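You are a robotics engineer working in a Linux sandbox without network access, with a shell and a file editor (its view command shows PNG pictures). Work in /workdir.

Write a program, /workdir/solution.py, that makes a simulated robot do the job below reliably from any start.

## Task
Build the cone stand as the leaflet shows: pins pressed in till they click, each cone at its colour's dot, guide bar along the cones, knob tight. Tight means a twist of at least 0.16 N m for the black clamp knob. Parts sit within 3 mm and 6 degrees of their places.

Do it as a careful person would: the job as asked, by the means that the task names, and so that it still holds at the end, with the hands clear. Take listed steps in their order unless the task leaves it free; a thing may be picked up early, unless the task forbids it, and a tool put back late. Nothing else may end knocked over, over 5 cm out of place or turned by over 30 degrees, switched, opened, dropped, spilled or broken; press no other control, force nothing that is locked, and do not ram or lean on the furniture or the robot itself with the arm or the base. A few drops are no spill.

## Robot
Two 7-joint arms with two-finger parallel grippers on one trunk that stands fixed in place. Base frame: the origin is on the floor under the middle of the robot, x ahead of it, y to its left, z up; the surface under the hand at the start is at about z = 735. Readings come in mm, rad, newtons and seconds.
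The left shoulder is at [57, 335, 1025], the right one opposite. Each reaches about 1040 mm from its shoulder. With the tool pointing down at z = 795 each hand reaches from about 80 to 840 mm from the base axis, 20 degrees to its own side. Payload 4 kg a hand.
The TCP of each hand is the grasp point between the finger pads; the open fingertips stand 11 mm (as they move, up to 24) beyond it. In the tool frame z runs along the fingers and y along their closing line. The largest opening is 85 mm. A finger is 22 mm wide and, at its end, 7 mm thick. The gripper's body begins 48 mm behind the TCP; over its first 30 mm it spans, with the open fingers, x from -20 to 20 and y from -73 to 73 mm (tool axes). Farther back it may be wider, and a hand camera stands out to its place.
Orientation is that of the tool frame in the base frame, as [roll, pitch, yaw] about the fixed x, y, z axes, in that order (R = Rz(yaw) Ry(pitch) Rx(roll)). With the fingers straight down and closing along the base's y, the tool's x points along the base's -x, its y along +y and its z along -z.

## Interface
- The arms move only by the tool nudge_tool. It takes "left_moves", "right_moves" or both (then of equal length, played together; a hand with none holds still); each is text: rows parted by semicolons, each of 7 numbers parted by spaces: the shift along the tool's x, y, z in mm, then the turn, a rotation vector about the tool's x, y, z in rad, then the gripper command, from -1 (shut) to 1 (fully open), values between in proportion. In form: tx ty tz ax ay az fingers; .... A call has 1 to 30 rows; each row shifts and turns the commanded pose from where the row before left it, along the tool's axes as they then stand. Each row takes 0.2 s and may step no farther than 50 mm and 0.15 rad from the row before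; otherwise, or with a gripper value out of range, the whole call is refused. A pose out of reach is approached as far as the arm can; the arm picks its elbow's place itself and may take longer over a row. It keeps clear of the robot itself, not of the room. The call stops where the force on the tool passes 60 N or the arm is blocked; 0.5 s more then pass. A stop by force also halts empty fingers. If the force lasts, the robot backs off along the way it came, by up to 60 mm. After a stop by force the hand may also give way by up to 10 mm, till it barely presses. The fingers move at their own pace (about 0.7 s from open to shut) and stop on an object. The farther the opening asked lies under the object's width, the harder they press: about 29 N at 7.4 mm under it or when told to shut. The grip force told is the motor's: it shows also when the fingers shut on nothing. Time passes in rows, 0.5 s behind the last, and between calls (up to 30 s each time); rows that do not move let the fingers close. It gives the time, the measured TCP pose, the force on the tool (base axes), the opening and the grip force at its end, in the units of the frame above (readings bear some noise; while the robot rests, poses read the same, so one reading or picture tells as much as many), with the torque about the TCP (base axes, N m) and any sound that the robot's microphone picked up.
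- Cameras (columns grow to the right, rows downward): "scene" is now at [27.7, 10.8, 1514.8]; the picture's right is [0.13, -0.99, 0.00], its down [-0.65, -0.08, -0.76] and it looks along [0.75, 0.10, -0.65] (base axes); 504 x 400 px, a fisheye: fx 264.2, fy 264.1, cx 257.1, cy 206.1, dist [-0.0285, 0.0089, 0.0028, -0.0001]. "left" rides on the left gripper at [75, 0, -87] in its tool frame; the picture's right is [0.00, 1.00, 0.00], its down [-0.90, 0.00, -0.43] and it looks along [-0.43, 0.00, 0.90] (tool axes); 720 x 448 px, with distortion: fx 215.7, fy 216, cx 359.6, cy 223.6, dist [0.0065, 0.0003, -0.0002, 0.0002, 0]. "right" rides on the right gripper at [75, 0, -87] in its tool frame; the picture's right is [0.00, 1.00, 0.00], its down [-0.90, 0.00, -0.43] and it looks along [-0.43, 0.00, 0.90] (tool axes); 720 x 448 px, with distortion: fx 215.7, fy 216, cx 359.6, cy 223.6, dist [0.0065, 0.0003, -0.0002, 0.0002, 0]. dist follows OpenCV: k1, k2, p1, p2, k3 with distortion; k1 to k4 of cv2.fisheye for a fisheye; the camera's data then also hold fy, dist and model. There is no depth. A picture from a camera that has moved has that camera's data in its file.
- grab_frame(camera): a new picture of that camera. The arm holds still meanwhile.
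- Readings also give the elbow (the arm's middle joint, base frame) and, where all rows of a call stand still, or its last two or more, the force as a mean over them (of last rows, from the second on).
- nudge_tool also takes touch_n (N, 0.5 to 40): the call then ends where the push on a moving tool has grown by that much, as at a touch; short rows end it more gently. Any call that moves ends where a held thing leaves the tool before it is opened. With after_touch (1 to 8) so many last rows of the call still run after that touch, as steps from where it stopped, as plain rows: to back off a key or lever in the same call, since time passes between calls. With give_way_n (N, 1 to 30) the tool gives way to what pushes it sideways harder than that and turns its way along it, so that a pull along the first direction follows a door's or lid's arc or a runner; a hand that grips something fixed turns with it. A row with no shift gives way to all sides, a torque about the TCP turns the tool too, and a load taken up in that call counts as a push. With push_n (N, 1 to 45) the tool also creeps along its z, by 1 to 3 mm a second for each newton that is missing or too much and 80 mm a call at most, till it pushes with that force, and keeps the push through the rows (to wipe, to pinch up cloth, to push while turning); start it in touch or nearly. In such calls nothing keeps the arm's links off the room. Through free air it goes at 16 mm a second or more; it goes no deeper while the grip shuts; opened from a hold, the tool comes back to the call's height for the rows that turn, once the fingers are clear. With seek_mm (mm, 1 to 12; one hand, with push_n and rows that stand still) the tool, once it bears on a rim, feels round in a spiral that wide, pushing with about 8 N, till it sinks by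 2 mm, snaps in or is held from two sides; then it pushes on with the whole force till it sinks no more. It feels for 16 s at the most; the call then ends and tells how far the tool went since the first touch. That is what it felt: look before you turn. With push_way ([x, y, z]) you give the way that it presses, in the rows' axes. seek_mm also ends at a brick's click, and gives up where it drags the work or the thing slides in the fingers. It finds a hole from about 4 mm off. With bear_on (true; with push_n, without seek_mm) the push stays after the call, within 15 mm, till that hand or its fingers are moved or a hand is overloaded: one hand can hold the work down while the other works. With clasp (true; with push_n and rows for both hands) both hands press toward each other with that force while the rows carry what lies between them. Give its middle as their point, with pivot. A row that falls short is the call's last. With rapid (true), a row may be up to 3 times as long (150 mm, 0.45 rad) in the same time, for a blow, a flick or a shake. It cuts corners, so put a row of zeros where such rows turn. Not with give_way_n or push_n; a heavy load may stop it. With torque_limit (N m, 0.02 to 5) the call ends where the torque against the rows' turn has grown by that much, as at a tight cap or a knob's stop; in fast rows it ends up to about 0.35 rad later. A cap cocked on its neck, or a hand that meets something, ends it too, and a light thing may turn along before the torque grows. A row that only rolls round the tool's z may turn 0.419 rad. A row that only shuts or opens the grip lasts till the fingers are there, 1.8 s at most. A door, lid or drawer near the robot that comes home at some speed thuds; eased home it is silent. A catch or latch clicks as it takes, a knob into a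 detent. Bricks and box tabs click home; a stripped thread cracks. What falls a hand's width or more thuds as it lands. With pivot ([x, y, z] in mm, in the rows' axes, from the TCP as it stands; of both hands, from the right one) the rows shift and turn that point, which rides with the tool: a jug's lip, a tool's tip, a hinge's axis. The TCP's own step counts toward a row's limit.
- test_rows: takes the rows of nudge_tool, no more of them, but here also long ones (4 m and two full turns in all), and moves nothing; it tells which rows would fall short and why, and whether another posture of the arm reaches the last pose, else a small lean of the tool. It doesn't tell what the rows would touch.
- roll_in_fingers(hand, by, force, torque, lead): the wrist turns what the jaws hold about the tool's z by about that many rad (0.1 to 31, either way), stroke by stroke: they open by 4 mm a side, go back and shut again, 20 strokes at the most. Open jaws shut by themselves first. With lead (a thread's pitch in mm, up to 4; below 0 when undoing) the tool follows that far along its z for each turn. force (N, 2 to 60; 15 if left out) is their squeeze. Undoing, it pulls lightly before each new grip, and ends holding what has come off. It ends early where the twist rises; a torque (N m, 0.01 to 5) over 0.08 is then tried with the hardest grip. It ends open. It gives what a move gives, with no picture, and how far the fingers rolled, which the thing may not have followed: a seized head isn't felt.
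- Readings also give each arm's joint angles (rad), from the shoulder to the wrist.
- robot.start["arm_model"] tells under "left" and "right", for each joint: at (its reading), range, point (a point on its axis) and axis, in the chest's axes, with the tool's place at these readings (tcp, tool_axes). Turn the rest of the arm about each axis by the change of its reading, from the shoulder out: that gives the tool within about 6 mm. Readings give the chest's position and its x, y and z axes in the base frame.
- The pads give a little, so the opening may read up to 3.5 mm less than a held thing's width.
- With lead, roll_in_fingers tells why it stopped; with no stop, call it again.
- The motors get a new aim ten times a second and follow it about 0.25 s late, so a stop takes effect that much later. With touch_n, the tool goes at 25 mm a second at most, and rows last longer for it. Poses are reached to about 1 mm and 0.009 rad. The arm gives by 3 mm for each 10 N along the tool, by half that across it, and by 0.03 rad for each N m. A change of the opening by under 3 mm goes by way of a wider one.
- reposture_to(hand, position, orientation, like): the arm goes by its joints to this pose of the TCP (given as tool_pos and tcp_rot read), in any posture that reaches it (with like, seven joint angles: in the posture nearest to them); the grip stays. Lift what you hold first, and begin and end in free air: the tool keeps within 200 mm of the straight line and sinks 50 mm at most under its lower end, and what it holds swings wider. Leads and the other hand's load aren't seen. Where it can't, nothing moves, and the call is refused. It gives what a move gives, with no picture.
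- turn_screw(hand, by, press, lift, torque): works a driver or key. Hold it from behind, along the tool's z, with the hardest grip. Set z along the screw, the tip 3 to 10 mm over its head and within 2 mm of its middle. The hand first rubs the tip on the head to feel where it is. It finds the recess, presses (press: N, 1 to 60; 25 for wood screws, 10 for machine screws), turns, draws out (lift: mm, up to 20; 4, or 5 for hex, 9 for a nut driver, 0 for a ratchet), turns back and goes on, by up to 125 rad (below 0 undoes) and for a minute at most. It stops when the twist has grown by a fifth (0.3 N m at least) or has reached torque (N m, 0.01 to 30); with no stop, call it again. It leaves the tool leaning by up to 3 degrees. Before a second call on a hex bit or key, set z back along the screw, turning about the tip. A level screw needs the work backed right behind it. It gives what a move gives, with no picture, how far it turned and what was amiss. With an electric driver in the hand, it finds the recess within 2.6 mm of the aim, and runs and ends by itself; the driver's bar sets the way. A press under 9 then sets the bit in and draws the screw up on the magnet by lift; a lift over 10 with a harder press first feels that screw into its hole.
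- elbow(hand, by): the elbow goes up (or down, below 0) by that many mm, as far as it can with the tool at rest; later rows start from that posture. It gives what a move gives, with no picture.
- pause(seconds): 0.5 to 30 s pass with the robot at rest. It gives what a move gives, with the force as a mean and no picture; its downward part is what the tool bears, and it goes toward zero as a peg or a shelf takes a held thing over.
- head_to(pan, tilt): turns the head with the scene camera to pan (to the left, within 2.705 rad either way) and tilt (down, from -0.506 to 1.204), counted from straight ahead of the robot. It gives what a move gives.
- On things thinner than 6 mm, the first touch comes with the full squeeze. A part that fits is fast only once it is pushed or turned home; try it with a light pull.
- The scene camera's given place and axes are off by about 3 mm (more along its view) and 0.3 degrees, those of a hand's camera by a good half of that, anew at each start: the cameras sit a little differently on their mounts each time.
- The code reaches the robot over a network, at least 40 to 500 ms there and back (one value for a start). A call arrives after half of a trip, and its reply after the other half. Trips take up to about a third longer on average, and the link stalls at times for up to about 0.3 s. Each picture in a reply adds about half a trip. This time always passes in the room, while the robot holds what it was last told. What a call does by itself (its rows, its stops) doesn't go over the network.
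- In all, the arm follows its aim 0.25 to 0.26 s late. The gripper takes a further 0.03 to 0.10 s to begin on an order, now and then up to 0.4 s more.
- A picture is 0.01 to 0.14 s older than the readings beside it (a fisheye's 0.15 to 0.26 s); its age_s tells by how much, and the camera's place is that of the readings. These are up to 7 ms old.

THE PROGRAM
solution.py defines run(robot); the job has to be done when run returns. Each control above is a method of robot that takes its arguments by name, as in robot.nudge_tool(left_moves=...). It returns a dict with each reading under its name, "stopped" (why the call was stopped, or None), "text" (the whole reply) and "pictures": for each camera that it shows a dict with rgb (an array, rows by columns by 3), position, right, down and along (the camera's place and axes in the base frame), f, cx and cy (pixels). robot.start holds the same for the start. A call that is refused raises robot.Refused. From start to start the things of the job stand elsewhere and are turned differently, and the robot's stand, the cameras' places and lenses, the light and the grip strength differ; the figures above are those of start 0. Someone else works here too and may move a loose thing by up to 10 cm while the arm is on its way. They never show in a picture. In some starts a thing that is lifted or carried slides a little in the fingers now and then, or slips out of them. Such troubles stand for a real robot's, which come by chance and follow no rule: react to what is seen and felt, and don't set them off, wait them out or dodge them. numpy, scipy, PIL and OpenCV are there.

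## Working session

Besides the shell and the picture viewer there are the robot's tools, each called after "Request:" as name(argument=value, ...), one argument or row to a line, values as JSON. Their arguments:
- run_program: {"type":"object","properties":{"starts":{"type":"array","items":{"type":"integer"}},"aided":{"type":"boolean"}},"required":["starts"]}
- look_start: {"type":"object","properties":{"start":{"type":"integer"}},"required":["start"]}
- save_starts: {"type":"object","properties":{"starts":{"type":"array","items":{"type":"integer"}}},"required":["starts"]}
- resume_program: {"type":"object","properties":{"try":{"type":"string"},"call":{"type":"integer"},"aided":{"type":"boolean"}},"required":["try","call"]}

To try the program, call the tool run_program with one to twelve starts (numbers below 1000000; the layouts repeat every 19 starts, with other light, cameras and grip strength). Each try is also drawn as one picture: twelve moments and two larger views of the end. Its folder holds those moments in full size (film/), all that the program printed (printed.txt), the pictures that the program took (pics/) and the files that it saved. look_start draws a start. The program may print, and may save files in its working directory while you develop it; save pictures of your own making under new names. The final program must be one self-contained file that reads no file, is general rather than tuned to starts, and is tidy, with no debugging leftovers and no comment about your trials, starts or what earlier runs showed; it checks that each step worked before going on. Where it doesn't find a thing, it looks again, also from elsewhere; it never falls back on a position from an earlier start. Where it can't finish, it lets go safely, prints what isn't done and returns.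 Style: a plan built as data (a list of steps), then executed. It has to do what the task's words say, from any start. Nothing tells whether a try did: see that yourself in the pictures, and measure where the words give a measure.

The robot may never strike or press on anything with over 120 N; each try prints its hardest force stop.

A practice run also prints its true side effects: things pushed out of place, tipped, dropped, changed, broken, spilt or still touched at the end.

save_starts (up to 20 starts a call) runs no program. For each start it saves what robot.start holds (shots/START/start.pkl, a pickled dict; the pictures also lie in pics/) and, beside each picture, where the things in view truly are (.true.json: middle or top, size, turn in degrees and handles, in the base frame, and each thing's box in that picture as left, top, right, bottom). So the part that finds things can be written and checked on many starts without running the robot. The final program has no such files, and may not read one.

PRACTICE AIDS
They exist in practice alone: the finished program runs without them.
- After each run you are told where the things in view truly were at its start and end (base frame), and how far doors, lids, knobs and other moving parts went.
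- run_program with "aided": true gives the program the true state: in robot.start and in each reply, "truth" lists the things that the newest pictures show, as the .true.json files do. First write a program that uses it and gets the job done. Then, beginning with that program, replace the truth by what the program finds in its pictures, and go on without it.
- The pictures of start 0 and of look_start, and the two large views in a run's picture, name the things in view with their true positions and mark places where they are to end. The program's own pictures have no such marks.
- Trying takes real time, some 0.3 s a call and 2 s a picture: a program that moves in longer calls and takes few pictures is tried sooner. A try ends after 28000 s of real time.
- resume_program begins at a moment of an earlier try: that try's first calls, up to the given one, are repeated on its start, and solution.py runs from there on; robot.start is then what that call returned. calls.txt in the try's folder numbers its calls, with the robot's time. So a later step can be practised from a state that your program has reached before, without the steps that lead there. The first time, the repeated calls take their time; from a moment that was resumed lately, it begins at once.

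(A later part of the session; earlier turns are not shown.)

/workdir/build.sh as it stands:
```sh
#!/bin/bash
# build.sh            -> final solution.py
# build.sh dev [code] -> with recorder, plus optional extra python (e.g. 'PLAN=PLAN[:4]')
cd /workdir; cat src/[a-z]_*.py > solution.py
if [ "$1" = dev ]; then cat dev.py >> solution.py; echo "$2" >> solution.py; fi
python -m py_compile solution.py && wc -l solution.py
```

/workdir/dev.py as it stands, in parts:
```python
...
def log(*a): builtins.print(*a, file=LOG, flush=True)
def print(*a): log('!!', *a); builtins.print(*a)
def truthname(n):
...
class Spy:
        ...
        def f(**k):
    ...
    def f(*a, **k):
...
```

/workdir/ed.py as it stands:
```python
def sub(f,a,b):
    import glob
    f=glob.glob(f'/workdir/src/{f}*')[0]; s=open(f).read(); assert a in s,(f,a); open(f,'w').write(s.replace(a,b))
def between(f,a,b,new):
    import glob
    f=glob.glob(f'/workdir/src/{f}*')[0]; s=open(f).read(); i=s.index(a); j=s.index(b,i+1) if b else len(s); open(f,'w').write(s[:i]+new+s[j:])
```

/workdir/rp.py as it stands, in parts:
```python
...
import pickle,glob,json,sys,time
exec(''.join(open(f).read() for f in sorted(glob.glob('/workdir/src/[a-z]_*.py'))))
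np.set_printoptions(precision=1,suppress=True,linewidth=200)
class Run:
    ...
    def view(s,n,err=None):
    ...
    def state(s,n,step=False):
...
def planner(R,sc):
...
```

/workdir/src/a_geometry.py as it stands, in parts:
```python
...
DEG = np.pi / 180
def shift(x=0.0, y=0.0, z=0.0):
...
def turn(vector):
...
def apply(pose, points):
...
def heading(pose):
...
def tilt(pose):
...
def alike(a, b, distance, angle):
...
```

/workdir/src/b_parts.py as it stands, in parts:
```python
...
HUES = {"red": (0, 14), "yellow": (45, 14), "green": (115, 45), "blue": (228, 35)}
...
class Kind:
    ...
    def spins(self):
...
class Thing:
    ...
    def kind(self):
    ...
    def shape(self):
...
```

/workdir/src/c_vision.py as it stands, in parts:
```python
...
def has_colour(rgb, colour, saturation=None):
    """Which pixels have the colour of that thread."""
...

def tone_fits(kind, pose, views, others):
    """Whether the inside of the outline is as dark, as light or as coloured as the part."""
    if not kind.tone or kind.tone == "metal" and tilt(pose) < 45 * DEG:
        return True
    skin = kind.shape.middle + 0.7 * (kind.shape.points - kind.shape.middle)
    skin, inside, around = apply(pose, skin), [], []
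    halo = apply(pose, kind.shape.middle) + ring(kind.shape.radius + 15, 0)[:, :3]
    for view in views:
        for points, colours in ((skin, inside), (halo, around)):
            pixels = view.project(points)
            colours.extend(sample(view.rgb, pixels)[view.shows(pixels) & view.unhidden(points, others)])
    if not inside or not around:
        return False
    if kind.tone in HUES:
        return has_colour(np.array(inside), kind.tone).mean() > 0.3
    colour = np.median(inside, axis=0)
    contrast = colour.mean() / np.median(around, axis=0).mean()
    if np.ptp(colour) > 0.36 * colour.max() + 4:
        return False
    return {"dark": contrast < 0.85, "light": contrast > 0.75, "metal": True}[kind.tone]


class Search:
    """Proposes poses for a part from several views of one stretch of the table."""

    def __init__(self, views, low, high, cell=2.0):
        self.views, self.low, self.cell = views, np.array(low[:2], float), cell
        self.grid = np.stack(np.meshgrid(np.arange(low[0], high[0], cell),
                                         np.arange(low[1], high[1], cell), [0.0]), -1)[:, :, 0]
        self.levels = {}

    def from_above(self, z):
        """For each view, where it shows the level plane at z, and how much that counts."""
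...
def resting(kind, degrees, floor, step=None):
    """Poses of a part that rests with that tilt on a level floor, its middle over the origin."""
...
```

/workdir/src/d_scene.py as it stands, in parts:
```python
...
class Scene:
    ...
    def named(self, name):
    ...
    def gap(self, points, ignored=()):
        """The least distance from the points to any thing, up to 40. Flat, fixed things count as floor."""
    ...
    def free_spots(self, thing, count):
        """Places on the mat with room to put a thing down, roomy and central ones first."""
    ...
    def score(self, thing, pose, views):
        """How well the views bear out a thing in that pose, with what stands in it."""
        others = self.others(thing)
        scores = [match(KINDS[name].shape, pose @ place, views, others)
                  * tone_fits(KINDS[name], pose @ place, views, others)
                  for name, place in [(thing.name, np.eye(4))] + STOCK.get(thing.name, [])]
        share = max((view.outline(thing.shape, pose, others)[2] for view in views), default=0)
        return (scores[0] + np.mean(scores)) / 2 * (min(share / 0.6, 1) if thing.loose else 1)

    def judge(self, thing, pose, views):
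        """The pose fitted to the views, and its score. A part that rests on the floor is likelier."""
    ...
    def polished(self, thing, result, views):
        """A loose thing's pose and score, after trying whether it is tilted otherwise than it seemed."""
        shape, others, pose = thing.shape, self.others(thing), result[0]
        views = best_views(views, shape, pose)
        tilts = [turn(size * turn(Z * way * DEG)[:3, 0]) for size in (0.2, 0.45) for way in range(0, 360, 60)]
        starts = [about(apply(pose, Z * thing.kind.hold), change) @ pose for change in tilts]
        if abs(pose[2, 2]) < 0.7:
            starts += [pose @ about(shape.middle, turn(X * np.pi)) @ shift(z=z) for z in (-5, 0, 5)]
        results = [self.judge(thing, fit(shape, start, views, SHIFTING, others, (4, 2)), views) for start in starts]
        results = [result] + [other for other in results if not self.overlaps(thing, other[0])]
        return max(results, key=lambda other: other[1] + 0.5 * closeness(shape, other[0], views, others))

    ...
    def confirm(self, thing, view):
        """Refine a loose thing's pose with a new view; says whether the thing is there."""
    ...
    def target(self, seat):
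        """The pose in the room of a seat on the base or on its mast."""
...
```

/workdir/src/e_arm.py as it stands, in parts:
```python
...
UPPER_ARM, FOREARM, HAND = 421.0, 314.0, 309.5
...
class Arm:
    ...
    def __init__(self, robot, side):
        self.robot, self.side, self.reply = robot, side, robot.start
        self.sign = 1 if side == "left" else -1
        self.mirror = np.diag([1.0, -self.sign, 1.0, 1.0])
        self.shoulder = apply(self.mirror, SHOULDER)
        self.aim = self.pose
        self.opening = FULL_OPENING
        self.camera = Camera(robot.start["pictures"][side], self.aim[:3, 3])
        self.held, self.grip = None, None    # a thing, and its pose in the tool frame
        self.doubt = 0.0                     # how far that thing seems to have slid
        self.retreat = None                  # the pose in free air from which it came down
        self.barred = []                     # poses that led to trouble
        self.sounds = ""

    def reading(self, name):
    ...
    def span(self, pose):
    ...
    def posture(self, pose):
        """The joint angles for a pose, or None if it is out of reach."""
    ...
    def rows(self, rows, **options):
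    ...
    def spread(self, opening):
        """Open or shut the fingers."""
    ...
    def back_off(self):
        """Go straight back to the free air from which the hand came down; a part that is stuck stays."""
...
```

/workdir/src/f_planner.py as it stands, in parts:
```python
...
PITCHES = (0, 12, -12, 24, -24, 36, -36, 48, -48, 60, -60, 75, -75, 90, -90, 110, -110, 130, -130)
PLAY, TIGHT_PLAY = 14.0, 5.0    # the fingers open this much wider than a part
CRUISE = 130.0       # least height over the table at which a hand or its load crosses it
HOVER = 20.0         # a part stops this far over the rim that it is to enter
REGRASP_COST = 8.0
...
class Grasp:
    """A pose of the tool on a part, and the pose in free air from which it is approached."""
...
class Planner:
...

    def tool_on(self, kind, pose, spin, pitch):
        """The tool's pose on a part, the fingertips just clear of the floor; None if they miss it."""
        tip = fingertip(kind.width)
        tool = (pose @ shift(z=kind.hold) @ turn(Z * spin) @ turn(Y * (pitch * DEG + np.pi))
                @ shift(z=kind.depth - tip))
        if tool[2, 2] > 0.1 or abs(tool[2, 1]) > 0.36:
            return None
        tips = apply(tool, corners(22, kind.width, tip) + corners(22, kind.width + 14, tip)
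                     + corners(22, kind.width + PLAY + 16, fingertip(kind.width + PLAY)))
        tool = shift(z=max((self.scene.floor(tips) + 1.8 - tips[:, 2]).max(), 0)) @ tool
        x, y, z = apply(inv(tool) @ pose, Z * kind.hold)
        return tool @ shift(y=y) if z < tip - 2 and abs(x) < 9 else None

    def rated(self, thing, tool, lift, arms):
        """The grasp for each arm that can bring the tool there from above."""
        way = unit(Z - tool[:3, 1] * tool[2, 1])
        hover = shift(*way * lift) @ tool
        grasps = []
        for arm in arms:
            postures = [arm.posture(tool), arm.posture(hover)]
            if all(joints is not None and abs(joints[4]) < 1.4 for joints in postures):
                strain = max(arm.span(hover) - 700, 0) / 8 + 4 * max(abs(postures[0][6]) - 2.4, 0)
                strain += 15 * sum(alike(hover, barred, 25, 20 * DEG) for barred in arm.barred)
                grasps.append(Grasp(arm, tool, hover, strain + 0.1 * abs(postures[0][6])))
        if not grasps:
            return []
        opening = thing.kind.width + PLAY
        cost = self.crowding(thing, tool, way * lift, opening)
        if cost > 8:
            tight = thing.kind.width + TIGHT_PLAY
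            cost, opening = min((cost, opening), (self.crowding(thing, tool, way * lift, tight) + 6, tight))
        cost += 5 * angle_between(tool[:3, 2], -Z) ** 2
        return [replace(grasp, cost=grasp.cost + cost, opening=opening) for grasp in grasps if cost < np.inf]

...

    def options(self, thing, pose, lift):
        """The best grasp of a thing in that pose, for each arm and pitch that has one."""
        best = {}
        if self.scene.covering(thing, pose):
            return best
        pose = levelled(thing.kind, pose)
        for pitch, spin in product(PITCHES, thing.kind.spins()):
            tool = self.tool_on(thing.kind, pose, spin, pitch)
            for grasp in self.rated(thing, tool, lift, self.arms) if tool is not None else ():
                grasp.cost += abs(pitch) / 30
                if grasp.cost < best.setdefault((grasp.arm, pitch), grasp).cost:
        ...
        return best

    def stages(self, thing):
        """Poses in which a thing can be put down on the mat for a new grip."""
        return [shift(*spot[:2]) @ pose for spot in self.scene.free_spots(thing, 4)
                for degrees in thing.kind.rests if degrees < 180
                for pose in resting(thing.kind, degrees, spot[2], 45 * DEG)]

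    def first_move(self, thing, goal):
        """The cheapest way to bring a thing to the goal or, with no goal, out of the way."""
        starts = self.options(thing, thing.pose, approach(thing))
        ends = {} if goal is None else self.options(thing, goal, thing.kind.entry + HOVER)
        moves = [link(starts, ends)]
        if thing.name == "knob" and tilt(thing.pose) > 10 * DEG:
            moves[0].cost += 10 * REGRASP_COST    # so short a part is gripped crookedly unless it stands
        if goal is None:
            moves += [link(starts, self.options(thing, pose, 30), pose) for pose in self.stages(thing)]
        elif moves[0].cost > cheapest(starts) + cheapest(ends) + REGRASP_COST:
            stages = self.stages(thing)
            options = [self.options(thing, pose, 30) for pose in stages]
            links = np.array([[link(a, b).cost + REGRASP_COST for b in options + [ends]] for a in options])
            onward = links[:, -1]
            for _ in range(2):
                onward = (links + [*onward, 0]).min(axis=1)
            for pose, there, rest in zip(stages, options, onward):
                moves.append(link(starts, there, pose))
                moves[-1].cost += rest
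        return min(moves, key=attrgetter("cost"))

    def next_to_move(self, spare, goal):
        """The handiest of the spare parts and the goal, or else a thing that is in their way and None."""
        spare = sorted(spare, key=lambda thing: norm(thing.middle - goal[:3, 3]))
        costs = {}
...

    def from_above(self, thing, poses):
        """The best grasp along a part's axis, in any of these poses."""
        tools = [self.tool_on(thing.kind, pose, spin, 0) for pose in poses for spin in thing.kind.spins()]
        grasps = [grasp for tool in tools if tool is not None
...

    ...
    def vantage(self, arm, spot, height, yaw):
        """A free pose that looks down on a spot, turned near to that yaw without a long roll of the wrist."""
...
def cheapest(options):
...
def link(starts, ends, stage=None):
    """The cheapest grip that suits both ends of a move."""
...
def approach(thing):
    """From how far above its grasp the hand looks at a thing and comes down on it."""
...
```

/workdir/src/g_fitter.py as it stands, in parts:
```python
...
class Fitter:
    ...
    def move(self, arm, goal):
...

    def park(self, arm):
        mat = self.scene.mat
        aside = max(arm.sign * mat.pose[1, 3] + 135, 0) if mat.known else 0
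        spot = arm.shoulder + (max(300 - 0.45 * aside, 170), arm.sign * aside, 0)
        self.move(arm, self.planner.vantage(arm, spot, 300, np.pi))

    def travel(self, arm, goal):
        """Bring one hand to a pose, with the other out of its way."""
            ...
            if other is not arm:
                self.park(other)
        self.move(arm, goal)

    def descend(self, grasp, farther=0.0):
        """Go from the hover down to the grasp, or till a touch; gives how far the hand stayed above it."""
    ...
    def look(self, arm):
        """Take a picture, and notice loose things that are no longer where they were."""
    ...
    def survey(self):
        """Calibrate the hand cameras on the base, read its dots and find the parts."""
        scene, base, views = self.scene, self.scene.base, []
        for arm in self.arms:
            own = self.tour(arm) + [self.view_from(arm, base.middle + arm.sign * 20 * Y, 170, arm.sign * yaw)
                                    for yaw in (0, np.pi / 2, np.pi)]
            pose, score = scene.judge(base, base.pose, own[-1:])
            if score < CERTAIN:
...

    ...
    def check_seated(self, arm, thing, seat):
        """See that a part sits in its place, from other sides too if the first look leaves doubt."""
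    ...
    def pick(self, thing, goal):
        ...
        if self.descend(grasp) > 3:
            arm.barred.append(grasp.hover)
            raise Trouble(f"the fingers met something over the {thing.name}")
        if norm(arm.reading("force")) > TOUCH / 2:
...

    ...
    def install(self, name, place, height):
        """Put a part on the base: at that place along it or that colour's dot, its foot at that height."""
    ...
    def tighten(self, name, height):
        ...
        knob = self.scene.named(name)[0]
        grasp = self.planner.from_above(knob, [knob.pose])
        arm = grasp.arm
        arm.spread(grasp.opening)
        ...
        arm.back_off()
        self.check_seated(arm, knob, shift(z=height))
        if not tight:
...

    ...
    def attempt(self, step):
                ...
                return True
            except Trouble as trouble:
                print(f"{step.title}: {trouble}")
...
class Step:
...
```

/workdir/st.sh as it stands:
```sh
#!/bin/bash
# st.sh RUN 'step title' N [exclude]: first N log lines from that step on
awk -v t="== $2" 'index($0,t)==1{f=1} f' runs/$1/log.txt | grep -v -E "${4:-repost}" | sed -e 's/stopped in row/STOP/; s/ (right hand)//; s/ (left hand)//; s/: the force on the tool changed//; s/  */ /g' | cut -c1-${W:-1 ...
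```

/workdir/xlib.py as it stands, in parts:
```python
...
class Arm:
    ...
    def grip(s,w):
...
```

```bash
cd /workdir && cat > tmp/e.py <<'EOF'
import sys; sys.path.insert(0,'/workdir')
from ed import *
# tone: a factor
between('c_','def tone_fits','    skin = kind','''def tone_factor(kind, pose, views, others):
    """1 if the inside of the outline is as dark, as light or as coloured as the part; else less."""
    if not kind.tone or kind.tone == "metal" and tilt(pose) < 45 * DEG:
        return 1.0
''')
between('c_','    if not inside or not around:','class Search','''    if not inside or not around:
        return 0.0
    if kind.tone in HUES:
        return float(has_colour(np.array(inside), kind.tone).mean() > 0.3)
    colour = np.median(inside, axis=0)
    contrast = colour.mean() / np.median(around, axis=0).mean()
    grey = np.ptp(colour) < 0.36 * colour.max() + 4
    fits = {"dark": contrast < (0.85 if grey else 0.55), "light": grey and contrast > 0.75, "metal": grey}
    return 1.0 if fits[kind.tone] else 0.55


''')
sub('d_','tone_fits','tone_factor')
sub('d_','for size in (0.2, 0.45) for way','for size in (0.2, 0.5, 1) for way')
# rolled grasps
sub('f_','PLAY, TIGHT_PLAY =','''ROLLS = (0, 8, -8, 25, -25)     # a slanted grip will do for moving a part to a better place
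PLAY, TIGHT_PLAY =''')
sub('f_','def tool_on(self, kind, pose, spin, pitch):','def tool_on(self, kind, pose, spin, pitch=0, roll=0):')
sub('f_','''                @ shift(z=kind.depth - tip))''','''                @ turn(X * roll * DEG) @ shift(z=kind.depth - tip))''')
sub('f_','self.tool_on(thing.kind, pose, spin, 0)','self.tool_on(thing.kind, pose, spin)')
sub('f_','def options(self, thing, pose, lift):','def options(self, thing, pose, lift, rolls=(0,)):')
sub('f_','''        for pitch, spin in product(PITCHES, thing.kind.spins()):
            tool = self.tool_on(thing.kind, pose, spin, pitch)''','''        for pitch, spin, roll in product(PITCHES, thing.kind.spins(), rolls):
            tool = self.tool_on(thing.kind, pose, spin, pitch, roll)''')
sub('f_','grasp.cost += abs(pitch) / 30','grasp.cost += abs(pitch) / 30 + abs(roll) / 2')
between('f_','    def stages(self','    def next_to_move','''    def stages(self, thing):
        """Poses in which a thing can be put down on the mat for a new grip."""
        poses = [shift(*spot[:2]) @ pose for spot in self.scene.free_spots(thing, 4)
                 for degrees in thing.kind.rests if degrees < 180
                 for pose in resting(thing.kind, degrees, spot[2], 45 * DEG)]
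        return [pose for pose in poses if self.scene.gap(apply(pose, thing.shape.points), [thing]) > 10]

    def first_move(self, thing, goal):
        """The cheapest way to bring a thing to the goal or, with no goal, out of the way."""
        starts = self.options(thing, thing.pose, approach(thing))
        ends = {} if goal is None else self.options(thing, goal, thing.kind.entry + HOVER)
        moves = [link(starts, ends)]
        if thing.name == "knob" and tilt(thing.pose) > 10 * DEG:
            moves[0].cost += 10 * REGRASP_COST    # so short a part is gripped crookedly unless it stands
        if moves[0].cost < min(cheapest(starts), REGRASP_COST) + cheapest(ends) + REGRASP_COST:
            return moves[0]
        if cheapest(starts) > REGRASP_COST and not thing.socketed:
            starts = self.options(thing, thing.pose, approach(thing), ROLLS)
        stages = self.stages(thing)
        options = [self.options(thing, pose, 30) for pose in stages]
        onward = [0 if goal is None else REGRASP_COST + link(there, ends).cost for there in options]
        links = np.array([[REGRASP_COST + link(a, b).cost for b in options] for a in options])
        for _ in range(2):
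            onward = [min(rest, *(row + onward)) for rest, row in zip(onward, links)]
        for pose, there, rest in zip(stages, options, onward):
            moves.append(link(starts, there, pose))
            moves[-1].cost += rest
        return min(moves, key=attrgetter("cost"))

''')
# berth
sub('f_','''    def tool_on(self''','''    def berth(self, arm):
        """The spot over which a hand waits while the other works."""
        mat = self.scene.mat
        aside = max(arm.sign * mat.pose[1, 3] + 135, 0) if mat.known else 0
        return arm.shoulder[:2] + (max(300 - 0.45 * aside, 170), arm.sign * aside)

    def trespasses(self, arm, pose):
        """Whether the hand or the wrist would come too near to the waiting arm."""
        ends = apply(pose, [0 * Z, -HAND * Z])[:, :2]
        return any(norm(ends - self.berth(other), axis=1).min() < 230 for other in self.arms if other is not arm)

    def tool_on(self''')
sub('f_','''            if all(joints is not None and abs(joints[4]) < 1.4 for joints in postures):''','''            if all(joints is not None and abs(joints[4]) < 1.4 for joints in postures) and not self.trespasses(arm, hover):''')
between('g_','    def park(self','    def travel','''    def park(self, arm):
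        self.move(arm, self.planner.vantage(arm, self.planner.berth(arm), 300, np.pi))

''')
sub('g_','''                self.park(other)
        self.move(arm, goal)''','''                self.park(other)
        arm.errand = goal
        self.move(arm, goal)''')
sub('g_','''            arm.barred.append(grasp.hover)
''','')
sub('g_','''        for arm in self.arms:
            with suppress(Trouble):
                arm.back_off()''','''        for arm in self.arms:
            arm.barred.append(arm.errand)
            with suppress(Trouble):
                arm.back_off()''')
sub('e_','''        self.barred = []                     # poses that led to trouble
''','''        self.errand = self.aim               # the pose to which it was last sent
        self.barred = []                     # errands that ended in trouble
''')
EOF
python tmp/e.py; ./build.sh;  cat > tmp/v.py <<'EOF'
import sys; sys.path.insert(0,'/workdir')
from rp import *
def show(P,t,goal):
    t0=time.time(); m=P.first_move(t,goal); g=m.grasp
    print(t.name,round(m.cost,1),*(g and (g.arm.side,round(g.cost,1),g.opening,g.pose[:3,3],g.pose[:3,2]*10,g.pose[:3,1]*10) or ()),m.stage is not None and (m.stage[:3,3],m.stage[:3,0]),round(time.time()-t0))
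R=Run('013_start38'); n=[x for x in R.recs if 'step' in x][-1]['n']; sc,_=R.state(n,True); P=planner(R,sc); b=sc.named('bar')[0]
p=b.pose
for dx,dy in ((0,0),(3,-36),(-4,16),(-20,0),(8,30)): b.pose=shift(dx,dy)@p; show(P,b,sc.target(shift(z=190)))
R=Run('011_start24'); sc,_=R.state(290); show(planner(R,sc),sc.things[-1],sc.target(shift(z=208)))
R=Run('013_start43'); sc,_=R.state(401); k=sc.things[-1]; k.views=[R.view(n) for n in k.vn]
print(tilt(sc.polished(k,sc.judge(k,k.pose,k.views),k.views)[0])/DEG)
for n in (401,404): print(sc.confirm(k,R.view(n)),k.pose[:3,2]*10,sc.score(k,k.pose,[R.view(n)]))
show(planner(R,sc),k,sc.target(shift(z=208)))
EOF
python tmp/v.py
```

```text
1794 solution.py
bar 21.1 right 11.6 34.0 [558.7 -91.2 769. ] [ 1.4 -0.  -9.9] [ 9.9 -0.1  1.4] (array([ 694.8, -490.3,  741. ]), array([1., 0., 0.])) 0
bar 25.0 left 15.5 25.0 [ 561.7 -127.2  769. ] [ 1.4 -0.  -9.9] [-9.9  0.1 -1.4] (array([ 434.4, -210.6,  741. ]), array([-0.7,  0.7,  0. ])) 0
bar 17.2 right 13.8 34.0 [557.4 -82.5 769.2] [ 0.1  4.1 -9.1] [10.  -0.1 -0. ] False 0
bar 1.5 right 0.1 34.0 [541.5 -91.2 767. ] [ -0.  -0. -10.] [10.  -0.1 -0. ] False 0
bar inf False 0
knob 34.0 left 26.0 44.5 [645.9 292.5 766.9] [ 4.1  0.4 -9.1] [-4.1 -8.8 -2.3] (array([358.4,  19.4, 741. ]), array([1., 0., 0.])) 13
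14.475176515388275
True [ 0.2 -3.7  9.3] 0.672679566296614
True [ 0.2 -3.4  9.4] 0.6276328428226832
knob 9.2 right 0.5 44.5 [ 288.1 -411.3  764.9] [-0.1  1.4 -9.9] [-10.   -0.5   0. ] (array([339.6,  17.9, 741. ]), array([1., 0., 0.])) 13
```

```bash
cd /workdir && cat > stats.py <<'EOF'
# stats.py 'runs/013*' : pecks, slides, doubtful looks
import sys,glob,re
for d in sorted(glob.glob(sys.argv[1])):
    L=open(d+'/log.txt').read().split('\n== ')[1:]; out=[]
    for s in L:
        t=s.split(' call')[0]; lo=re.findall(r'lower \(.*?\) h(\S+)',s); x=[]
        if len(lo)>1: x.append('pecks '+' '.join(lo))
        for m in re.finditer(r'held_pose .*? d(\[.*?\]) (\S+) (\S+)',s):
            if max(abs(float(v)) for v in m[1][1:-1].split())>1 or float(m[2])>1: x.append('slid '+re.sub(' +',' ',m[1])+f' {m[2]} {m[3]}')
        x+=[m[1]+'!' for m in re.finditer(r'(confirm\w*) .*?False',s)]
        if 'find the' not in t: x+=['find '+m[1] for m in re.finditer(r'  find (.*? (True|False))',s)]
        else: x+=['nofind '+m[1] for m in re.finditer(r'  find (.*?) False',s)]
        n=len(re.findall(r' g0  @',s))
        if n>1: x.append(f'{n} grips')
        x+=['bar '+m[1] for m in re.finditer(r'bar_error (\S+ \S+)',s)]
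        if x: out.append(f'  {t}: '+'; '.join(x))
    print(d,*out,sep='\n')
EOF
python stats.py 'runs/013*'; W=260 ./st.sh 013_start42 'knob tight' 14
```

```text
runs/013_start38
  insert at +55 mm: slid [ 0. -0. -1.5] 0.0 0.42>0.60
  black mast into the base: pecks 11.9 13.6 0.6
runs/013_start42
  guide bar along the cones: bar -3.6 0.2; bar -0.1 0.3
runs/013_start43
  pad at -55 mm: confirm_seated!
  insert at -135 mm: slid [ 0. -0. -1.5] 0.0 0.50>0.65
  knob onto the stud: confirm!; find knob True
runs/013_start45
  insert at +135 mm: slid [-0. 0. -1.5] 0.0 0.47>0.61
  red cone at its dot: find red cone True; 3 grips
  black mast into the base: confirm!; confirm!; confirm!; confirm!; confirm!; confirm!; find lower mast True; find lower mast True; find lower mast True; find lower mast True; find lower mast True
== knob tight call 411 clock 1012.8 real 1569
 413 +2.8 r rows10 [ 0. 0. 37.] g45 touch_n=4.5 @[ 640.6 -109.3 975.5] F[ 0.2 -0.2 0.5] w44.4/0.0 
 414 +63.9 r roll_i @[ 638.9 -108.3 973.6] F[-0.4 0.4 0.1] w46.8/0.1 fingers rolled: 15.533 strokes: 6
 415 +59.1 r roll_i @[ 637.9 -109.4 972. ] F[0.2 0.6 0.2] w45.7/0.1 fingers rolled: 12.392 strokes: 5
 416 +66.7 r roll_i @[ 637.6 -107.7 972.1] F[-0.2 0.2 0.5] w46.9/0.1 the twist at the wrist rose to the torque asked for fingers rolled: 10.664 strokes: 6
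 417 +2.6 r rows9 [ 2.9 1.6 -40.1] g47 touch_n=8.0 @[ 639.3 -109.2 1012.2] F[ 0.9 -0.9 -0.7] w46.9/0.0 
 418 look right
 confirm_base True [ 640.6 -109.7 751. ] t0.0 h-90.1 ERR [0.6 0.3 0. ] t0 h-90.0 0.74 top [ 642.5 -109.8 958. ] t0.8 sway [ 2.1 -0.1]
 confirm_seated knob True [ 639.9 -109.7 952. ] t0.0 0.68 off [-0.7 -0. 0. ]
== guide bar along the cones call 418 clock 1211.8 real 2549
 420 +1.6 r rows2 [0. 0. 0.] g85 @[ 640.7 -109.6 1011.3] F[-0.4 -0.6 -0.1] w85.3/0.0 
 421 look right
 confirm_base True [ 639.6 -109.8 751. ] t0.0 h-90.1 ERR [-0.4 0.2 0. ] t0 h-90.0 0.84 top [ 639.7 -110. 952. ] t0.2 sway [ 0.2 -0.2]
 bar_error -3.6 0.2 [ 639.7 -109.6 937. ] t0.0 h-93.7 ERR [-0.3 0.4 0. ] t0 h-94.0
```

```bash
cd /workdir && cat > tmp/e.py <<'EOF'
import sys; sys.path.insert(0,'/workdir')
from ed import *
sub('g_','''        grasp = self.planner.from_above(knob, [knob.pose])
''','''        if knob.loose:
            self.install(name, 0, height + knob.kind.entry)
        grasp = self.planner.from_above(knob, [knob.pose])
''')
sub('g_','self.check_seated(arm, knob, shift(z=height))','self.check_seated(arm, knob, shift(z=height) if tight else knob.seat)')
sub('g_','except Trouble as trouble:','except (Trouble, ValueError) as trouble:')
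between('f_','            postures = [arm.posture(tool), arm.posture(hover)]','        if not grasps:','''            postures = [arm.posture(tool), arm.posture(hover)]
            if any(joints is None or abs(joints[4]) > 1.4 for joints in postures) or self.trespasses(arm, hover):
                continue
            strain = max(arm.span(hover) - 700, 0) / 8 + 4 * max(abs(postures[0][6]) - 2.4, 0)
            strain += 15 * sum(alike(hover, barred, 25, 20 * DEG) for barred in arm.barred)
            grasps.append(Grasp(arm, tool, hover, strain + 0.1 * abs(postures[0][6])))
''')
EOF
python tmp/e.py; cat >> dev.py <<'EOF'
def probe(f):
    knob = f.scene.named('knob')[0]; g = f.planner.from_above(knob, [knob.pose]); a = g.arm; a.spread(g.opening); f.descend(g); a.spread(0)
    for i in range(22):
        a.sounds = ''; a.rows([[0, 0, 0, 0, 0, 0.03]] + [[0] * 6] * 4); t = a.reading('wrist_torque')[2]; a.look()
        log('PROBE', i, round(heading(a.pose) / DEG, 1), t, a.sounds, [(truthname(x['name']), x['yaw']) for x in DEV['truth'] if truthname(x['name']) in ('knob', 'bar', 'upper mast', 'base')])
        if abs(t) > 0.6 or a.sounds: break
    a.spread(45); a.back_off()
def only(cond, step): return Step(step.title, lambda f, *a: cond(f) and step.action(f, *a), step.arguments)
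EOF
./build.sh dev 'c=lambda f: abs(f.scene.base.pose[0,3]-482)<4; PLAN=PLAN[:-2]+[only(c,s) for s in PLAN[-2:]+[Step("probe",probe)]]'
```

```text
1879 solution.py
```

Request:
run_program(
  starts=[62,57,49,54,50,41,51],
  aided=true,
)

```text
start 62: the program ran to its end; ended at 2342 s after 954 calls; force stops 0; side effects: none; picture: runs/014_start62/film.png
truly, at the start (base frame, mm): cone stand base middle [482.0, 73.0, 751.0], turned 90.0 degrees; grey felt pad middle [353.0, 397.0, 747.0], turned -13.0 degrees; white cone insert middle [229.0, -48.0, 758.0], turned -4.0 degrees; yellow overlock cone middle [482.0, -155.0, 789.0], turned -173.0 degrees; grey felt pad middle [528.0, 409.0, 747.0], turned -29.0 degrees; white cone insert middle [238.0, -103.0, 758.0], turned 116.0 degrees; green overlock cone middle [434.0, 478.0, 789.0], turned -166.0 degrees; grey felt pad middle [409.0, -310.0, 747.0], turned -8.0 degrees; white cone insert middle [389.0, 323.0, 758.0], turned 151.0 degrees; red overlock cone middle [511.0, -352.0, 789.0], turned -95.0 degrees; grey felt pad middle [370.0, -235.0, 747.0], turned -90.0 degrees; white cone insert middle [202.0, 450.0, 758.0], turned 81.0 degrees; blue overlock cone middle [529.0, 298.0, 789.0], turned -14.0 degrees; black lower mast middle [265.0, -252.0, 804.0], turned -90.0 degrees; silver upper mast middle [265.0, -198.0, 806.0], turned -90.0 degrees; thread guide bar middle [340.0, 40.0, 747.0], turned -90.0 degrees
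truly, at the end (base frame, mm): cone stand base middle [482.0, 73.0, 751.0], turned 90.0 degrees; grey felt pad middle [482.0, 128.0, 767.0], turned -43.0 degrees; yellow overlock cone middle [483.0, -62.0, 821.0], turned -173.0 degrees; grey felt pad middle [483.0, 207.0, 767.0], turned -75.0 degrees; green overlock cone middle [483.0, 18.0, 821.0], turned 133.0 degrees; grey felt pad middle [483.0, 18.0, 767.0], turned 37.0 degrees; red overlock cone middle [483.0, 127.0, 821.0], turned -98.0 degrees; grey felt pad middle [483.0, -62.0, 767.0], turned -119.0 degrees; blue overlock cone middle [483.0, 208.0, 821.0], turned -59.0 degrees; black lower mast middle [482.0, 73.0, 802.0], turned 4.0 degrees; silver upper mast middle [482.0, 73.0, 899.0], turned -85.0 degrees; thread guide bar middle [482.0, 73.0, 937.0], turned -90.0 degrees; black clamp knob middle [482.0, 73.0, 952.0], turned -73.0 degrees; mast holder middle [265.0, -225.0, 752.0], turned -90.0 degrees
pin at -55 mm: the pin slipped out of the left hand
pin at -55 mm: the right hand has no free way
pad at -135 mm: the pad slipped out of the right hand
pad at -55 mm: the pad slipped out of the right hand
insert at +55 mm: the insert slipped out of the right hand
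knob onto the stud: the knob is not where it was
probe: the left arm fell short
probe: the right arm fell short
probe: the left arm fell short
probe: the left arm fell short
probe: the right arm fell short
probe: the right arm fell short
Not done: probe
clock 2341.8 real 6148

start 57: the program ran to its end; ended at 1313 s after 494 calls; force stops 0; side effects: none; picture: runs/014_start57/film.png
truly, at the start (base frame, mm): cone stand base middle [640.0, -110.0, 751.0], turned -90.0 degrees; grey felt pad middle [480.0, 254.0, 747.0], turned -54.0 degrees; white cone insert middle [487.0, -194.0, 758.0], turned 6.0 degrees; yellow overlock cone middle [648.0, -354.0, 789.0], turned 112.0 degrees; grey felt pad middle [568.0, 384.0, 741.0], turned -3.0 degrees; white cone insert middle [412.0, -247.0, 758.0], turned -132.0 degrees; green overlock cone middle [769.0, 266.0, 787.0], turned 123.0 degrees; grey felt pad middle [486.0, -263.0, 747.0], turned -153.0 degrees; white cone insert middle [584.0, 186.0, 758.0], turned -156.0 degrees; red overlock cone middle [698.0, -479.0, 789.0], turned -37.0 degrees; grey felt pad middle [564.0, -602.0, 741.0], turned 140.0 degrees; white cone insert middle [754.0, 347.0, 755.0], turned 31.0 degrees; blue overlock cone middle [721.0, 134.0, 789.0], turned 80.0 degrees; black lower mast middle [465.0, -402.0, 804.0], turned -90.0 degrees; silver upper mast middle [465.0, -348.0, 806.0], turned -90.0 degrees; thread guide bar middle [561.0, -91.0, 747.0], turned -91.0 degrees
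truly, at the end (base frame, mm): cone stand base middle [640.0, -110.0, 751.0], turned -90.0 degrees; grey felt pad middle [640.0, 25.0, 767.0], turned -69.0 degrees; yellow overlock cone middle [641.0, 25.0, 821.0], turned 112.0 degrees; green overlock cone middle [641.0, -55.0, 821.0], turned 155.0 degrees; grey felt pad middle [640.0, -245.0, 767.0], turned -153.0 degrees; red overlock cone middle [641.0, -165.0, 821.0], turned -37.0 degrees; grey felt pad middle [641.0, -165.0, 767.0], turned -146.0 degrees; blue overlock cone middle [640.0, -244.0, 821.0], turned 77.0 degrees; black lower mast middle [640.0, -110.0, 802.0], turned 0.0 degrees; silver upper mast middle [640.0, -110.0, 899.0], turned -90.0 degrees; thread guide bar middle [640.0, -110.0, 937.0], turned -90.0 degrees; black clamp knob middle [640.0, -110.0, 958.0], turned 135.0 degrees; mast holder middle [465.0, -375.0, 752.0], turned -90.0 degrees
The cone stand is built.
clock 1313.4 real 2317

start 49: the program ran to its end; ended at 1209 s after 508 calls; force stops 0; side effects: none; picture: runs/014_start49/film.png
truly, at the start (base frame, mm): cone stand base middle [498.0, 22.0, 751.0], turned -90.0 degrees; grey felt pad middle [406.0, 394.0, 747.0], turned -110.0 degrees; white cone insert middle [273.0, -120.0, 758.0], turned 5.0 degrees; yellow overlock cone middle [603.0, -279.0, 789.0], turned -3.0 degrees; grey felt pad middle [574.0, 427.0, 747.0], turned 100.0 degrees; white cone insert middle [322.0, -367.0, 758.0], turned 31.0 degrees; green overlock cone middle [534.0, 327.0, 789.0], turned -59.0 degrees; grey felt pad middle [421.0, -473.0, 741.0], turned 95.0 degrees; white cone insert middle [302.0, 498.0, 752.0], turned -151.0 degrees; red overlock cone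 middle [579.0, -382.0, 789.0], turned -40.0 degrees; grey felt pad middle [478.0, -360.0, 747.0], turned 174.0 degrees; white cone insert middle [598.0, 99.0, 758.0], turned -84.0 degrees; blue overlock cone middle [433.0, 274.0, 789.0], turned 46.0 degrees; black lower mast middle [321.0, -269.0, 804.0], turned -90.0 degrees; silver upper mast middle [321.0, -215.0, 806.0], turned -90.0 degrees; thread guide bar middle [414.0, 57.0, 747.0], turned -92.0 degrees
truly, at the end (base frame, mm): cone stand base middle [498.0, 22.0, 751.0], turned -90.0 degrees; grey felt pad middle [497.0, -33.0, 767.0], turned -170.0 degrees; yellow overlock cone middle [499.0, 158.0, 821.0], turned -6.0 degrees; grey felt pad middle [499.0, 157.0, 767.0], turned 55.0 degrees; green overlock cone middle [499.0, 77.0, 821.0], turned -104.0 degrees; grey felt pad middle [498.0, 77.0, 767.0], turned 154.0 degrees; red overlock cone middle [497.0, -33.0, 821.0], turned -40.0 degrees; grey felt pad middle [497.0, -113.0, 767.0], turned 174.0 degrees; blue overlock cone middle [498.0, -113.0, 821.0], turned 16.0 degrees; black lower mast middle [498.0, 22.0, 802.0], turned 0.0 degrees; silver upper mast middle [498.0, 22.0, 899.0], turned -90.0 degrees; thread guide bar middle [498.0, 22.0, 937.0], turned -90.0 degrees; black clamp knob middle [498.0, 22.0, 958.0], turned -120.0 degrees; mast holder middle [321.0, -242.0, 752.0], turned -90.0 degrees
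knob onto the stud: the knob didn't go in
knob onto the stud: the knob didn't go in
The cone stand is built.
clock 1209.3 real 2387

start 54: the program ran to its end; ended at 1172 s after 457 calls; force stops 0; side effects: none; picture: runs/014_start54/film.png
truly, at the start (base frame, mm): cone stand base middle [590.0, -60.0, 751.0], turned -90.0 degrees; grey felt pad middle [404.0, 206.0, 747.0], turned 91.0 degrees; white cone insert middle [687.0, 20.0, 758.0], turned -153.0 degrees; yellow overlock cone middle [604.0, -347.0, 789.0], turned 85.0 degrees; grey felt pad middle [560.0, 362.0, 747.0], turned -123.0 degrees; white cone insert middle [692.0, -229.0, 758.0], turned -65.0 degrees; green overlock cone middle [657.0, 332.0, 789.0], turned -89.0 degrees; grey felt pad middle [382.0, -520.0, 744.0], turned -86.0 degrees; white cone insert middle [690.0, 130.0, 758.0], turned 149.0 degrees; red overlock cone middle [598.0, -573.0, 760.0], turned 159.0 degrees; grey felt pad middle [694.0, -476.0, 747.0], turned -114.0 degrees; white cone insert middle [628.0, 240.0, 758.0], turned -109.0 degrees; blue overlock cone middle [534.0, 183.0, 789.0], turned -165.0 degrees; black lower mast middle [415.0, -352.0, 804.0], turned -90.0 degrees; silver upper mast middle [415.0, -298.0, 806.0], turned -90.0 degrees; thread guide bar middle [513.0, -77.0, 747.0], turned 88.0 degrees
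truly, at the end (base frame, mm): cone stand base middle [590.0, -60.0, 751.0], turned -90.0 degrees; grey felt pad middle [590.0, -115.0, 767.0], turned 61.0 degrees; yellow overlock cone middle [591.0, 75.0, 821.0], turned 84.0 degrees; grey felt pad middle [591.0, 75.0, 767.0], turned -122.0 degrees; green overlock cone middle [591.0, -5.0, 821.0], turned -134.0 degrees; grey felt pad middle [590.0, -5.0, 767.0], turned -88.0 degrees; red overlock cone middle [591.0, -115.0, 821.0], turned 14.0 degrees; grey felt pad middle [590.0, -195.0, 767.0], turned -77.0 degrees; blue overlock cone middle [590.0, -195.0, 821.0], turned -165.0 degrees; black lower mast middle [590.0, -60.0, 802.0], turned 0.0 degrees; silver upper mast middle [590.0, -60.0, 899.0], turned -90.0 degrees; thread guide bar middle [590.0, -59.0, 937.0], turned -90.0 degrees; black clamp knob middle [590.0, -60.0, 958.0], turned 52.0 degrees; mast holder middle [414.0, -325.0, 752.0], turned -90.0 degrees
The cone stand is built.
clock 1171.8 real 2193

start 50: the program ran to its end; ended at 1137 s after 444 calls; force stops 0; side effects: none; picture: runs/014_start50/film.png
truly, at the start (base frame, mm): cone stand base middle [590.0, -60.0, 751.0], turned -90.0 degrees; grey felt pad middle [403.0, 268.0, 747.0], turned -19.0 degrees; white cone insert middle [677.0, -89.0, 758.0], turned 158.0 degrees; yellow overlock cone middle [726.0, -388.0, 786.0], turned -125.0 degrees; grey felt pad middle [684.0, 154.0, 747.0], turned -9.0 degrees; white cone insert middle [389.0, -203.0, 758.0], turned 107.0 degrees; green overlock cone middle [642.0, 333.0, 789.0], turned -178.0 degrees; grey felt pad middle [501.0, -591.0, 741.0], turned -82.0 degrees; white cone insert middle [569.0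, 391.0, 756.0], turned -147.0 degrees; red overlock cone middle [517.0, -564.0, 770.0], turned -2.0 degrees; grey felt pad middle [552.0, -336.0, 747.0], turned -126.0 degrees; white cone insert middle [371.0, 349.0, 758.0], turned 161.0 degrees; blue overlock cone middle [574.0, 212.0, 789.0], turned -102.0 degrees; black lower mast middle [415.0, -352.0, 804.0], turned -90.0 degrees; silver upper mast middle [415.0, -298.0, 806.0], turned -90.0 degrees; thread guide bar middle [490.0, -60.0, 747.0], turned -90.0 degrees
truly, at the end (base frame, mm): cone stand base middle [590.0, -60.0, 751.0], turned -90.0 degrees; grey felt pad middle [590.0, 76.0, 767.0], turned -35.0 degrees; white cone insert middle [590.0, -195.0, 790.0], turned 158.0 degrees; yellow overlock cone middle [591.0, 75.0, 821.0], turned -123.0 degrees; grey felt pad middle [590.0, -115.0, 767.0], turned -38.0 degrees; green overlock cone middle [590.0, -5.0, 821.0], turned 137.0 degrees; grey felt pad middle [590.0, -5.0, 767.0], turned -23.0 degrees; red overlock cone middle [590.0, -114.0, 821.0], turned 75.0 degrees; grey felt pad middle [590.0, -195.0, 767.0], turned -96.0 degrees; blue overlock cone middle [590.0, -195.0, 821.0], turned -102.0 degrees; black lower mast middle [590.0, -59.0, 802.0], turned 0.0 degrees; silver upper mast middle [506.0, -66.0, 763.0], turned -83.0 degrees; thread guide bar middle [490.0, -60.0, 747.0], turned -90.0 degrees; cone pin middle [590.0, -195.0, 786.0], turned -90.0 degrees; black clamp knob middle [362.0, -458.0, 750.0], turned 126.0 degrees; mast holder middle [415.0, -325.0, 752.0], turned -90.0 degrees
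silver mast into the black one: the upper mast doesn't sit in its place
silver mast into the black one: no upper mast can be reached
silver mast into the black one: no upper mast can be reached
silver mast into the black one: no upper mast can be reached
silver mast into the black one: no upper mast can be reached
silver mast into the black one: no upper mast can be reached
Not done: silver mast into the black one; guide bar onto the mast; knob onto the stud; knob tight; guide bar along the cones; probe
clock 1136.5 real 2199

start 41: the program ran to its end; ended at 1317 s after 453 calls; force stops 0; side effects: none; picture: runs/014_start41/film.png
truly, at the start (base frame, mm): cone stand base middle [547.0, -23.0, 751.0], turned 94.0 degrees; grey felt pad middle [535.0, 204.0, 747.0], turned -66.0 degrees; white cone insert middle [440.0, -225.0, 758.0], turned 94.0 degrees; yellow overlock cone middle [609.0, -302.0, 789.0], turned -114.0 degrees; grey felt pad middle [325.0, 299.0, 747.0], turned 163.0 degrees; white cone insert middle [302.0, 5.0, 758.0], turned 158.0 degrees; green overlock cone middle [655.0, 476.0, 783.0], turned -75.0 degrees; grey felt pad middle [466.0, -326.0, 747.0], turned -165.0 degrees; white cone insert middle [460.0, 365.0, 758.0], turned -21.0 degrees; red overlock cone middle [598.0, -448.0, 789.0], turned -32.0 degrees; grey felt pad middle [514.0, -536.0, 741.0], turned 178.0 degrees; white cone insert middle [446.0, 296.0, 758.0], turned 92.0 degrees; blue overlock cone middle [675.0, 269.0, 786.0], turned 49.0 degrees; black lower mast middle [365.0, -302.0, 804.0], turned -90.0 degrees; silver upper mast middle [365.0, -248.0, 806.0], turned -90.0 degrees; thread guide bar middle [440.0, -10.0, 747.0], turned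 -90.0 degrees
truly, at the end (base frame, mm): cone stand base middle [547.0, -23.0, 751.0], turned 94.0 degrees; yellow overlock cone middle [556.0, -158.0, 821.0], turned -114.0 degrees; grey felt pad middle [544.0, 32.0, 767.0], turned 132.0 degrees; green overlock cone middle [551.0, -78.0, 821.0], turned -135.0 degrees; grey felt pad middle [556.0, -158.0, 767.0], turned -120.0 degrees; red overlock cone middle [543.0, 32.0, 821.0], turned -33.0 degrees; grey felt pad middle [550.0, -78.0, 767.0], turned -122.0 degrees; blue overlock cone middle [540.0, 112.0, 821.0], turned -12.0 degrees; black lower mast middle [547.0, -23.0, 802.0], turned 4.0 degrees; silver upper mast middle [547.0, -23.0, 899.0], turned -86.0 degrees; thread guide bar middle [547.0, -23.0, 937.0], turned -86.0 degrees; black clamp knob middle [547.0, -23.0, 958.0], turned -145.0 degrees; mast holder middle [365.0, -276.0, 752.0], turned -90.0 degrees
The cone stand is built.
clock 1316.8 real 2297

start 51: the program ran to its end; ended at 765 s after 279 calls; force stops 0; side effects: none; picture: runs/014_start51/film.png
truly, at the start (base frame, mm): cone stand base middle [490.0, 140.0, 751.0], turned -90.0 degrees; grey felt pad middle [617.0, 527.0, 745.0], turned -139.0 degrees; white cone insert middle [434.0, -180.0, 758.0], turned -2.0 degrees; yellow overlock cone middle [537.0, -176.0, 789.0], turned -143.0 degrees; grey felt pad middle [480.0, 383.0, 747.0], turned -66.0 degrees; white cone insert middle [411.0, -86.0, 758.0], turned -65.0 degrees; green overlock cone middle [409.0, 542.0, 789.0], turned 47.0 degrees; grey felt pad middle [315.0, -289.0, 747.0], turned 86.0 degrees; white cone insert middle [511.0, 561.0, 758.0], turned 34.0 degrees; red overlock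 cone middle [492.0, -376.0, 783.0], turned 148.0 degrees; grey felt pad middle [587.0, 95.0, 747.0], turned 103.0 degrees; white cone insert middle [290.0, 597.0, 755.0], turned -15.0 degrees; blue overlock cone middle [583.0, 421.0, 789.0], turned -52.0 degrees; black lower mast middle [315.0, -152.0, 804.0], turned -90.0 degrees; silver upper mast middle [315.0, -98.0, 806.0], turned -90.0 degrees; thread guide bar middle [390.0, 140.0, 747.0], turned -90.0 degrees
truly, at the end (base frame, mm): cone stand base middle [490.0, 140.0, 751.0], turned -90.0 degrees; grey felt pad middle [491.0, 275.0, 767.0], turned 173.0 degrees; white cone insert middle [491.0, 85.0, 790.0], turned -47.0 degrees; yellow overlock cone middle [537.0, -176.0, 789.0], turned -143.0 degrees; grey felt pad middle [491.0, 85.0, 767.0], turned -65.0 degrees; white cone insert middle [490.0, 5.0, 790.0], turned -65.0 degrees; green overlock cone middle [409.0, 542.0, 789.0], turned 47.0 degrees; grey felt pad middle [490.0, 195.0, 767.0], turned 117.0 degrees; white cone insert middle [491.0, 276.0, 790.0], turned 34.0 degrees; red overlock cone middle [491.0, -375.0, 783.0], turned 144.0 degrees; grey felt pad middle [491.0, 5.0, 767.0], turned 87.0 degrees; white cone insert middle [491.0, 195.0, 790.0], turned -91.0 degrees; blue overlock cone middle [583.0, 421.0, 789.0], turned -52.0 degrees; black lower mast middle [315.0, -152.0, 804.0], turned -90.0 degrees; silver upper mast middle [315.0, -98.0, 806.0], turned -90.0 degrees; thread guide bar middle [390.0, 140.0, 747.0], turned -90.0 degrees
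pad at -135 mm: the pad has moved
red cone at its dot: the red cone slipped out of the right hand
red cone at its dot: the right hand has no free way
red cone at its dot: the right hand has no free way
red cone at its dot: the right hand has no free way
red cone at its dot: the right hand has no free way
red cone at its dot: the right hand has no free way
Not done: red cone at its dot; yellow cone at its dot; green cone at its dot; blue cone at its dot; black mast into the base; silver mast into the black one; guide bar onto the mast; knob onto the stud; knob tight; guide bar along the cones; probe
clock 764.9 real 1596
```

```bash
cd /workdir; python stats.py 'runs/014*' | cut -c1-260; grep PROBE runs/014_start62/log.txt | head -24 | sed -e "s/[()',]//g; s/upper mast/um/" | cut -c7-80
```

```text
runs/014_start41
  insert at -135 mm: slid [ 0. -0. -1.5] 0.0 0.44>0.59
  insert at -55 mm: slid [ 0. -0. -1.5] 0.0 0.42>0.55
  silver mast into the black one: slid [-0. 0. 1.5] 0.0 0.35>0.50
  knob onto the stud: find knob True; 2 grips
runs/014_start49
  pin at -135 mm: pecks 14.3 14.2 14.3 7.6
  pin at -55 mm: slid [-0. -0. -1.5] 0.0 0.27>0.44
  yellow cone at its dot: slid [-0. 0. 1.5] 0.0 0.46>0.64
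  knob onto the stud: pecks 3.3 3.3 3.4 3.2 3.3 3.3 3.2 3.5 3.4 7.1 8.4 7.6 7.5 8.6 3.6 3.4 7.3 3.4 3.3 3.4 7.7 7.6 3.4 3.5 7.3 3.4 7.3 7.3 3.5 3.4 0.2; 2 grips
runs/014_start50
  pad at -55 mm: 2 grips
  silver mast into the black one: pecks 20.0 7.6 7.8 7.7 7.5 -74.7; slid [-2. -0.1 10. ] 31.0 -0.08>0.30; slid [1.6 0.4 3.1] 33.3 0.17>0.56; slid [ 0.8 -0. 19.5] 0.0 0.08>0.28; confirm_seated!; confirm_seated!; confirm_seated!; find upper mast True
runs/014_start51
  pad at -135 mm: find pad True
  red cone at its dot: 2 grips
runs/014_start54
  red cone at its dot: 2 grips
  guide bar onto the mast: 2 grips
runs/014_start57
  pin at +135 mm: pecks 17.2 17.2 17.5 17.5 10.3; slid [ 0. 0. -3.] 0.0 0.28>0.44
  pin at -135 mm: find insert False
  insert at +135 mm: find insert False; find insert False; find insert False; find insert False; find insert False; find insert True
  green cone at its dot: slid [-3.1 -0. 6.9] 0.0 0.35>0.65
  black mast into the base: slid [-0. 0. 3.] 0.0 0.28>0.46
  guide bar onto the mast: 2 grips
runs/014_start62
  pin at -55 mm: find pin False; find pin True; 4 grips
  pad at +55 mm: slid [ 0. -0. -1.5] 0.0 0.45>0.59
  pad at -135 mm: find pad True; 3 grips
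  pad at -55 mm: find pad True; 3 grips
  insert at +135 mm: slid [-0. -0. -3.] 0.0 0.21>0.64
  insert at +55 mm: find insert True; 3 grips
  black mast into the base: pecks 13.2 0.3
  knob onto the stud: confirm!; find knob True; 4 grips
  guide bar along the cones: bar -7.9 0.7; bar -0.3 1.3
  probe: 138 grips
0 -31.5 0.0  [base 90.0 um -88.0 bar -92.0]
1 -33.0 -0.01  [base 90.0 um -90.0 bar -93.0]
2 -34.9 0.0  [base 90.0 um -91.0 bar -95.0]
3 -36.7 -0.02  [base 90.0 um -93.0 bar -97.0]
4 -38.4 0.03  [base 90.0 um -95.0 bar -99.0]
5 -39.9 -0.01  [base 90.0 um -97.0 bar -100.0]
6 -41.6 0.07  [base 90.0 um -98.0 bar -102.0]
7 -43.2 0.11  [base 90.0 um -100.0 bar -103.0]
8 -44.9 0.25  [base 90.0 um -101.0 bar -105.0]
9 -46.5 0.21  [base 90.0 um -102.0 bar -106.0]
10 -48.0 0.32  [base 90.0 um -103.0 bar -106.0]
11 -49.9 0.32  [base 90.0 um -103.0 bar -107.0]
12 -51.9 0.35  [base 90.0 um -104.0 bar -107.0]
13 -53.3 0.32  [base 90.0 um -104.0 bar -108.0]
14 -55.0 0.36  [base 90.0 um -104.0 bar -108.0]
15 -56.7 0.37  [base 90.0 um -105.0 bar -108.0]
16 -58.4 0.43  [base 90.0 um -105.0 bar -109.0]
17 -60.2 0.36  [base 90.0 um -104.0 bar -108.0]
18 -61.9 0.36  [base 90.0 um -104.0 bar -108.0]
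19 -63.6 0.29  [base 90.0 um -104.0 bar -107.0]
20 -65.4 0.26  [base 90.0 um -103.0 bar -107.0]
21 -67.1 0.24  [base 90.0 um -103.0 bar -107.0]
0 13.6 0.01  [base 90.0 um -85.0 bar -89.0]
1 11.9 0.0  [base 90.0 um -87.0 bar -91.0]
```

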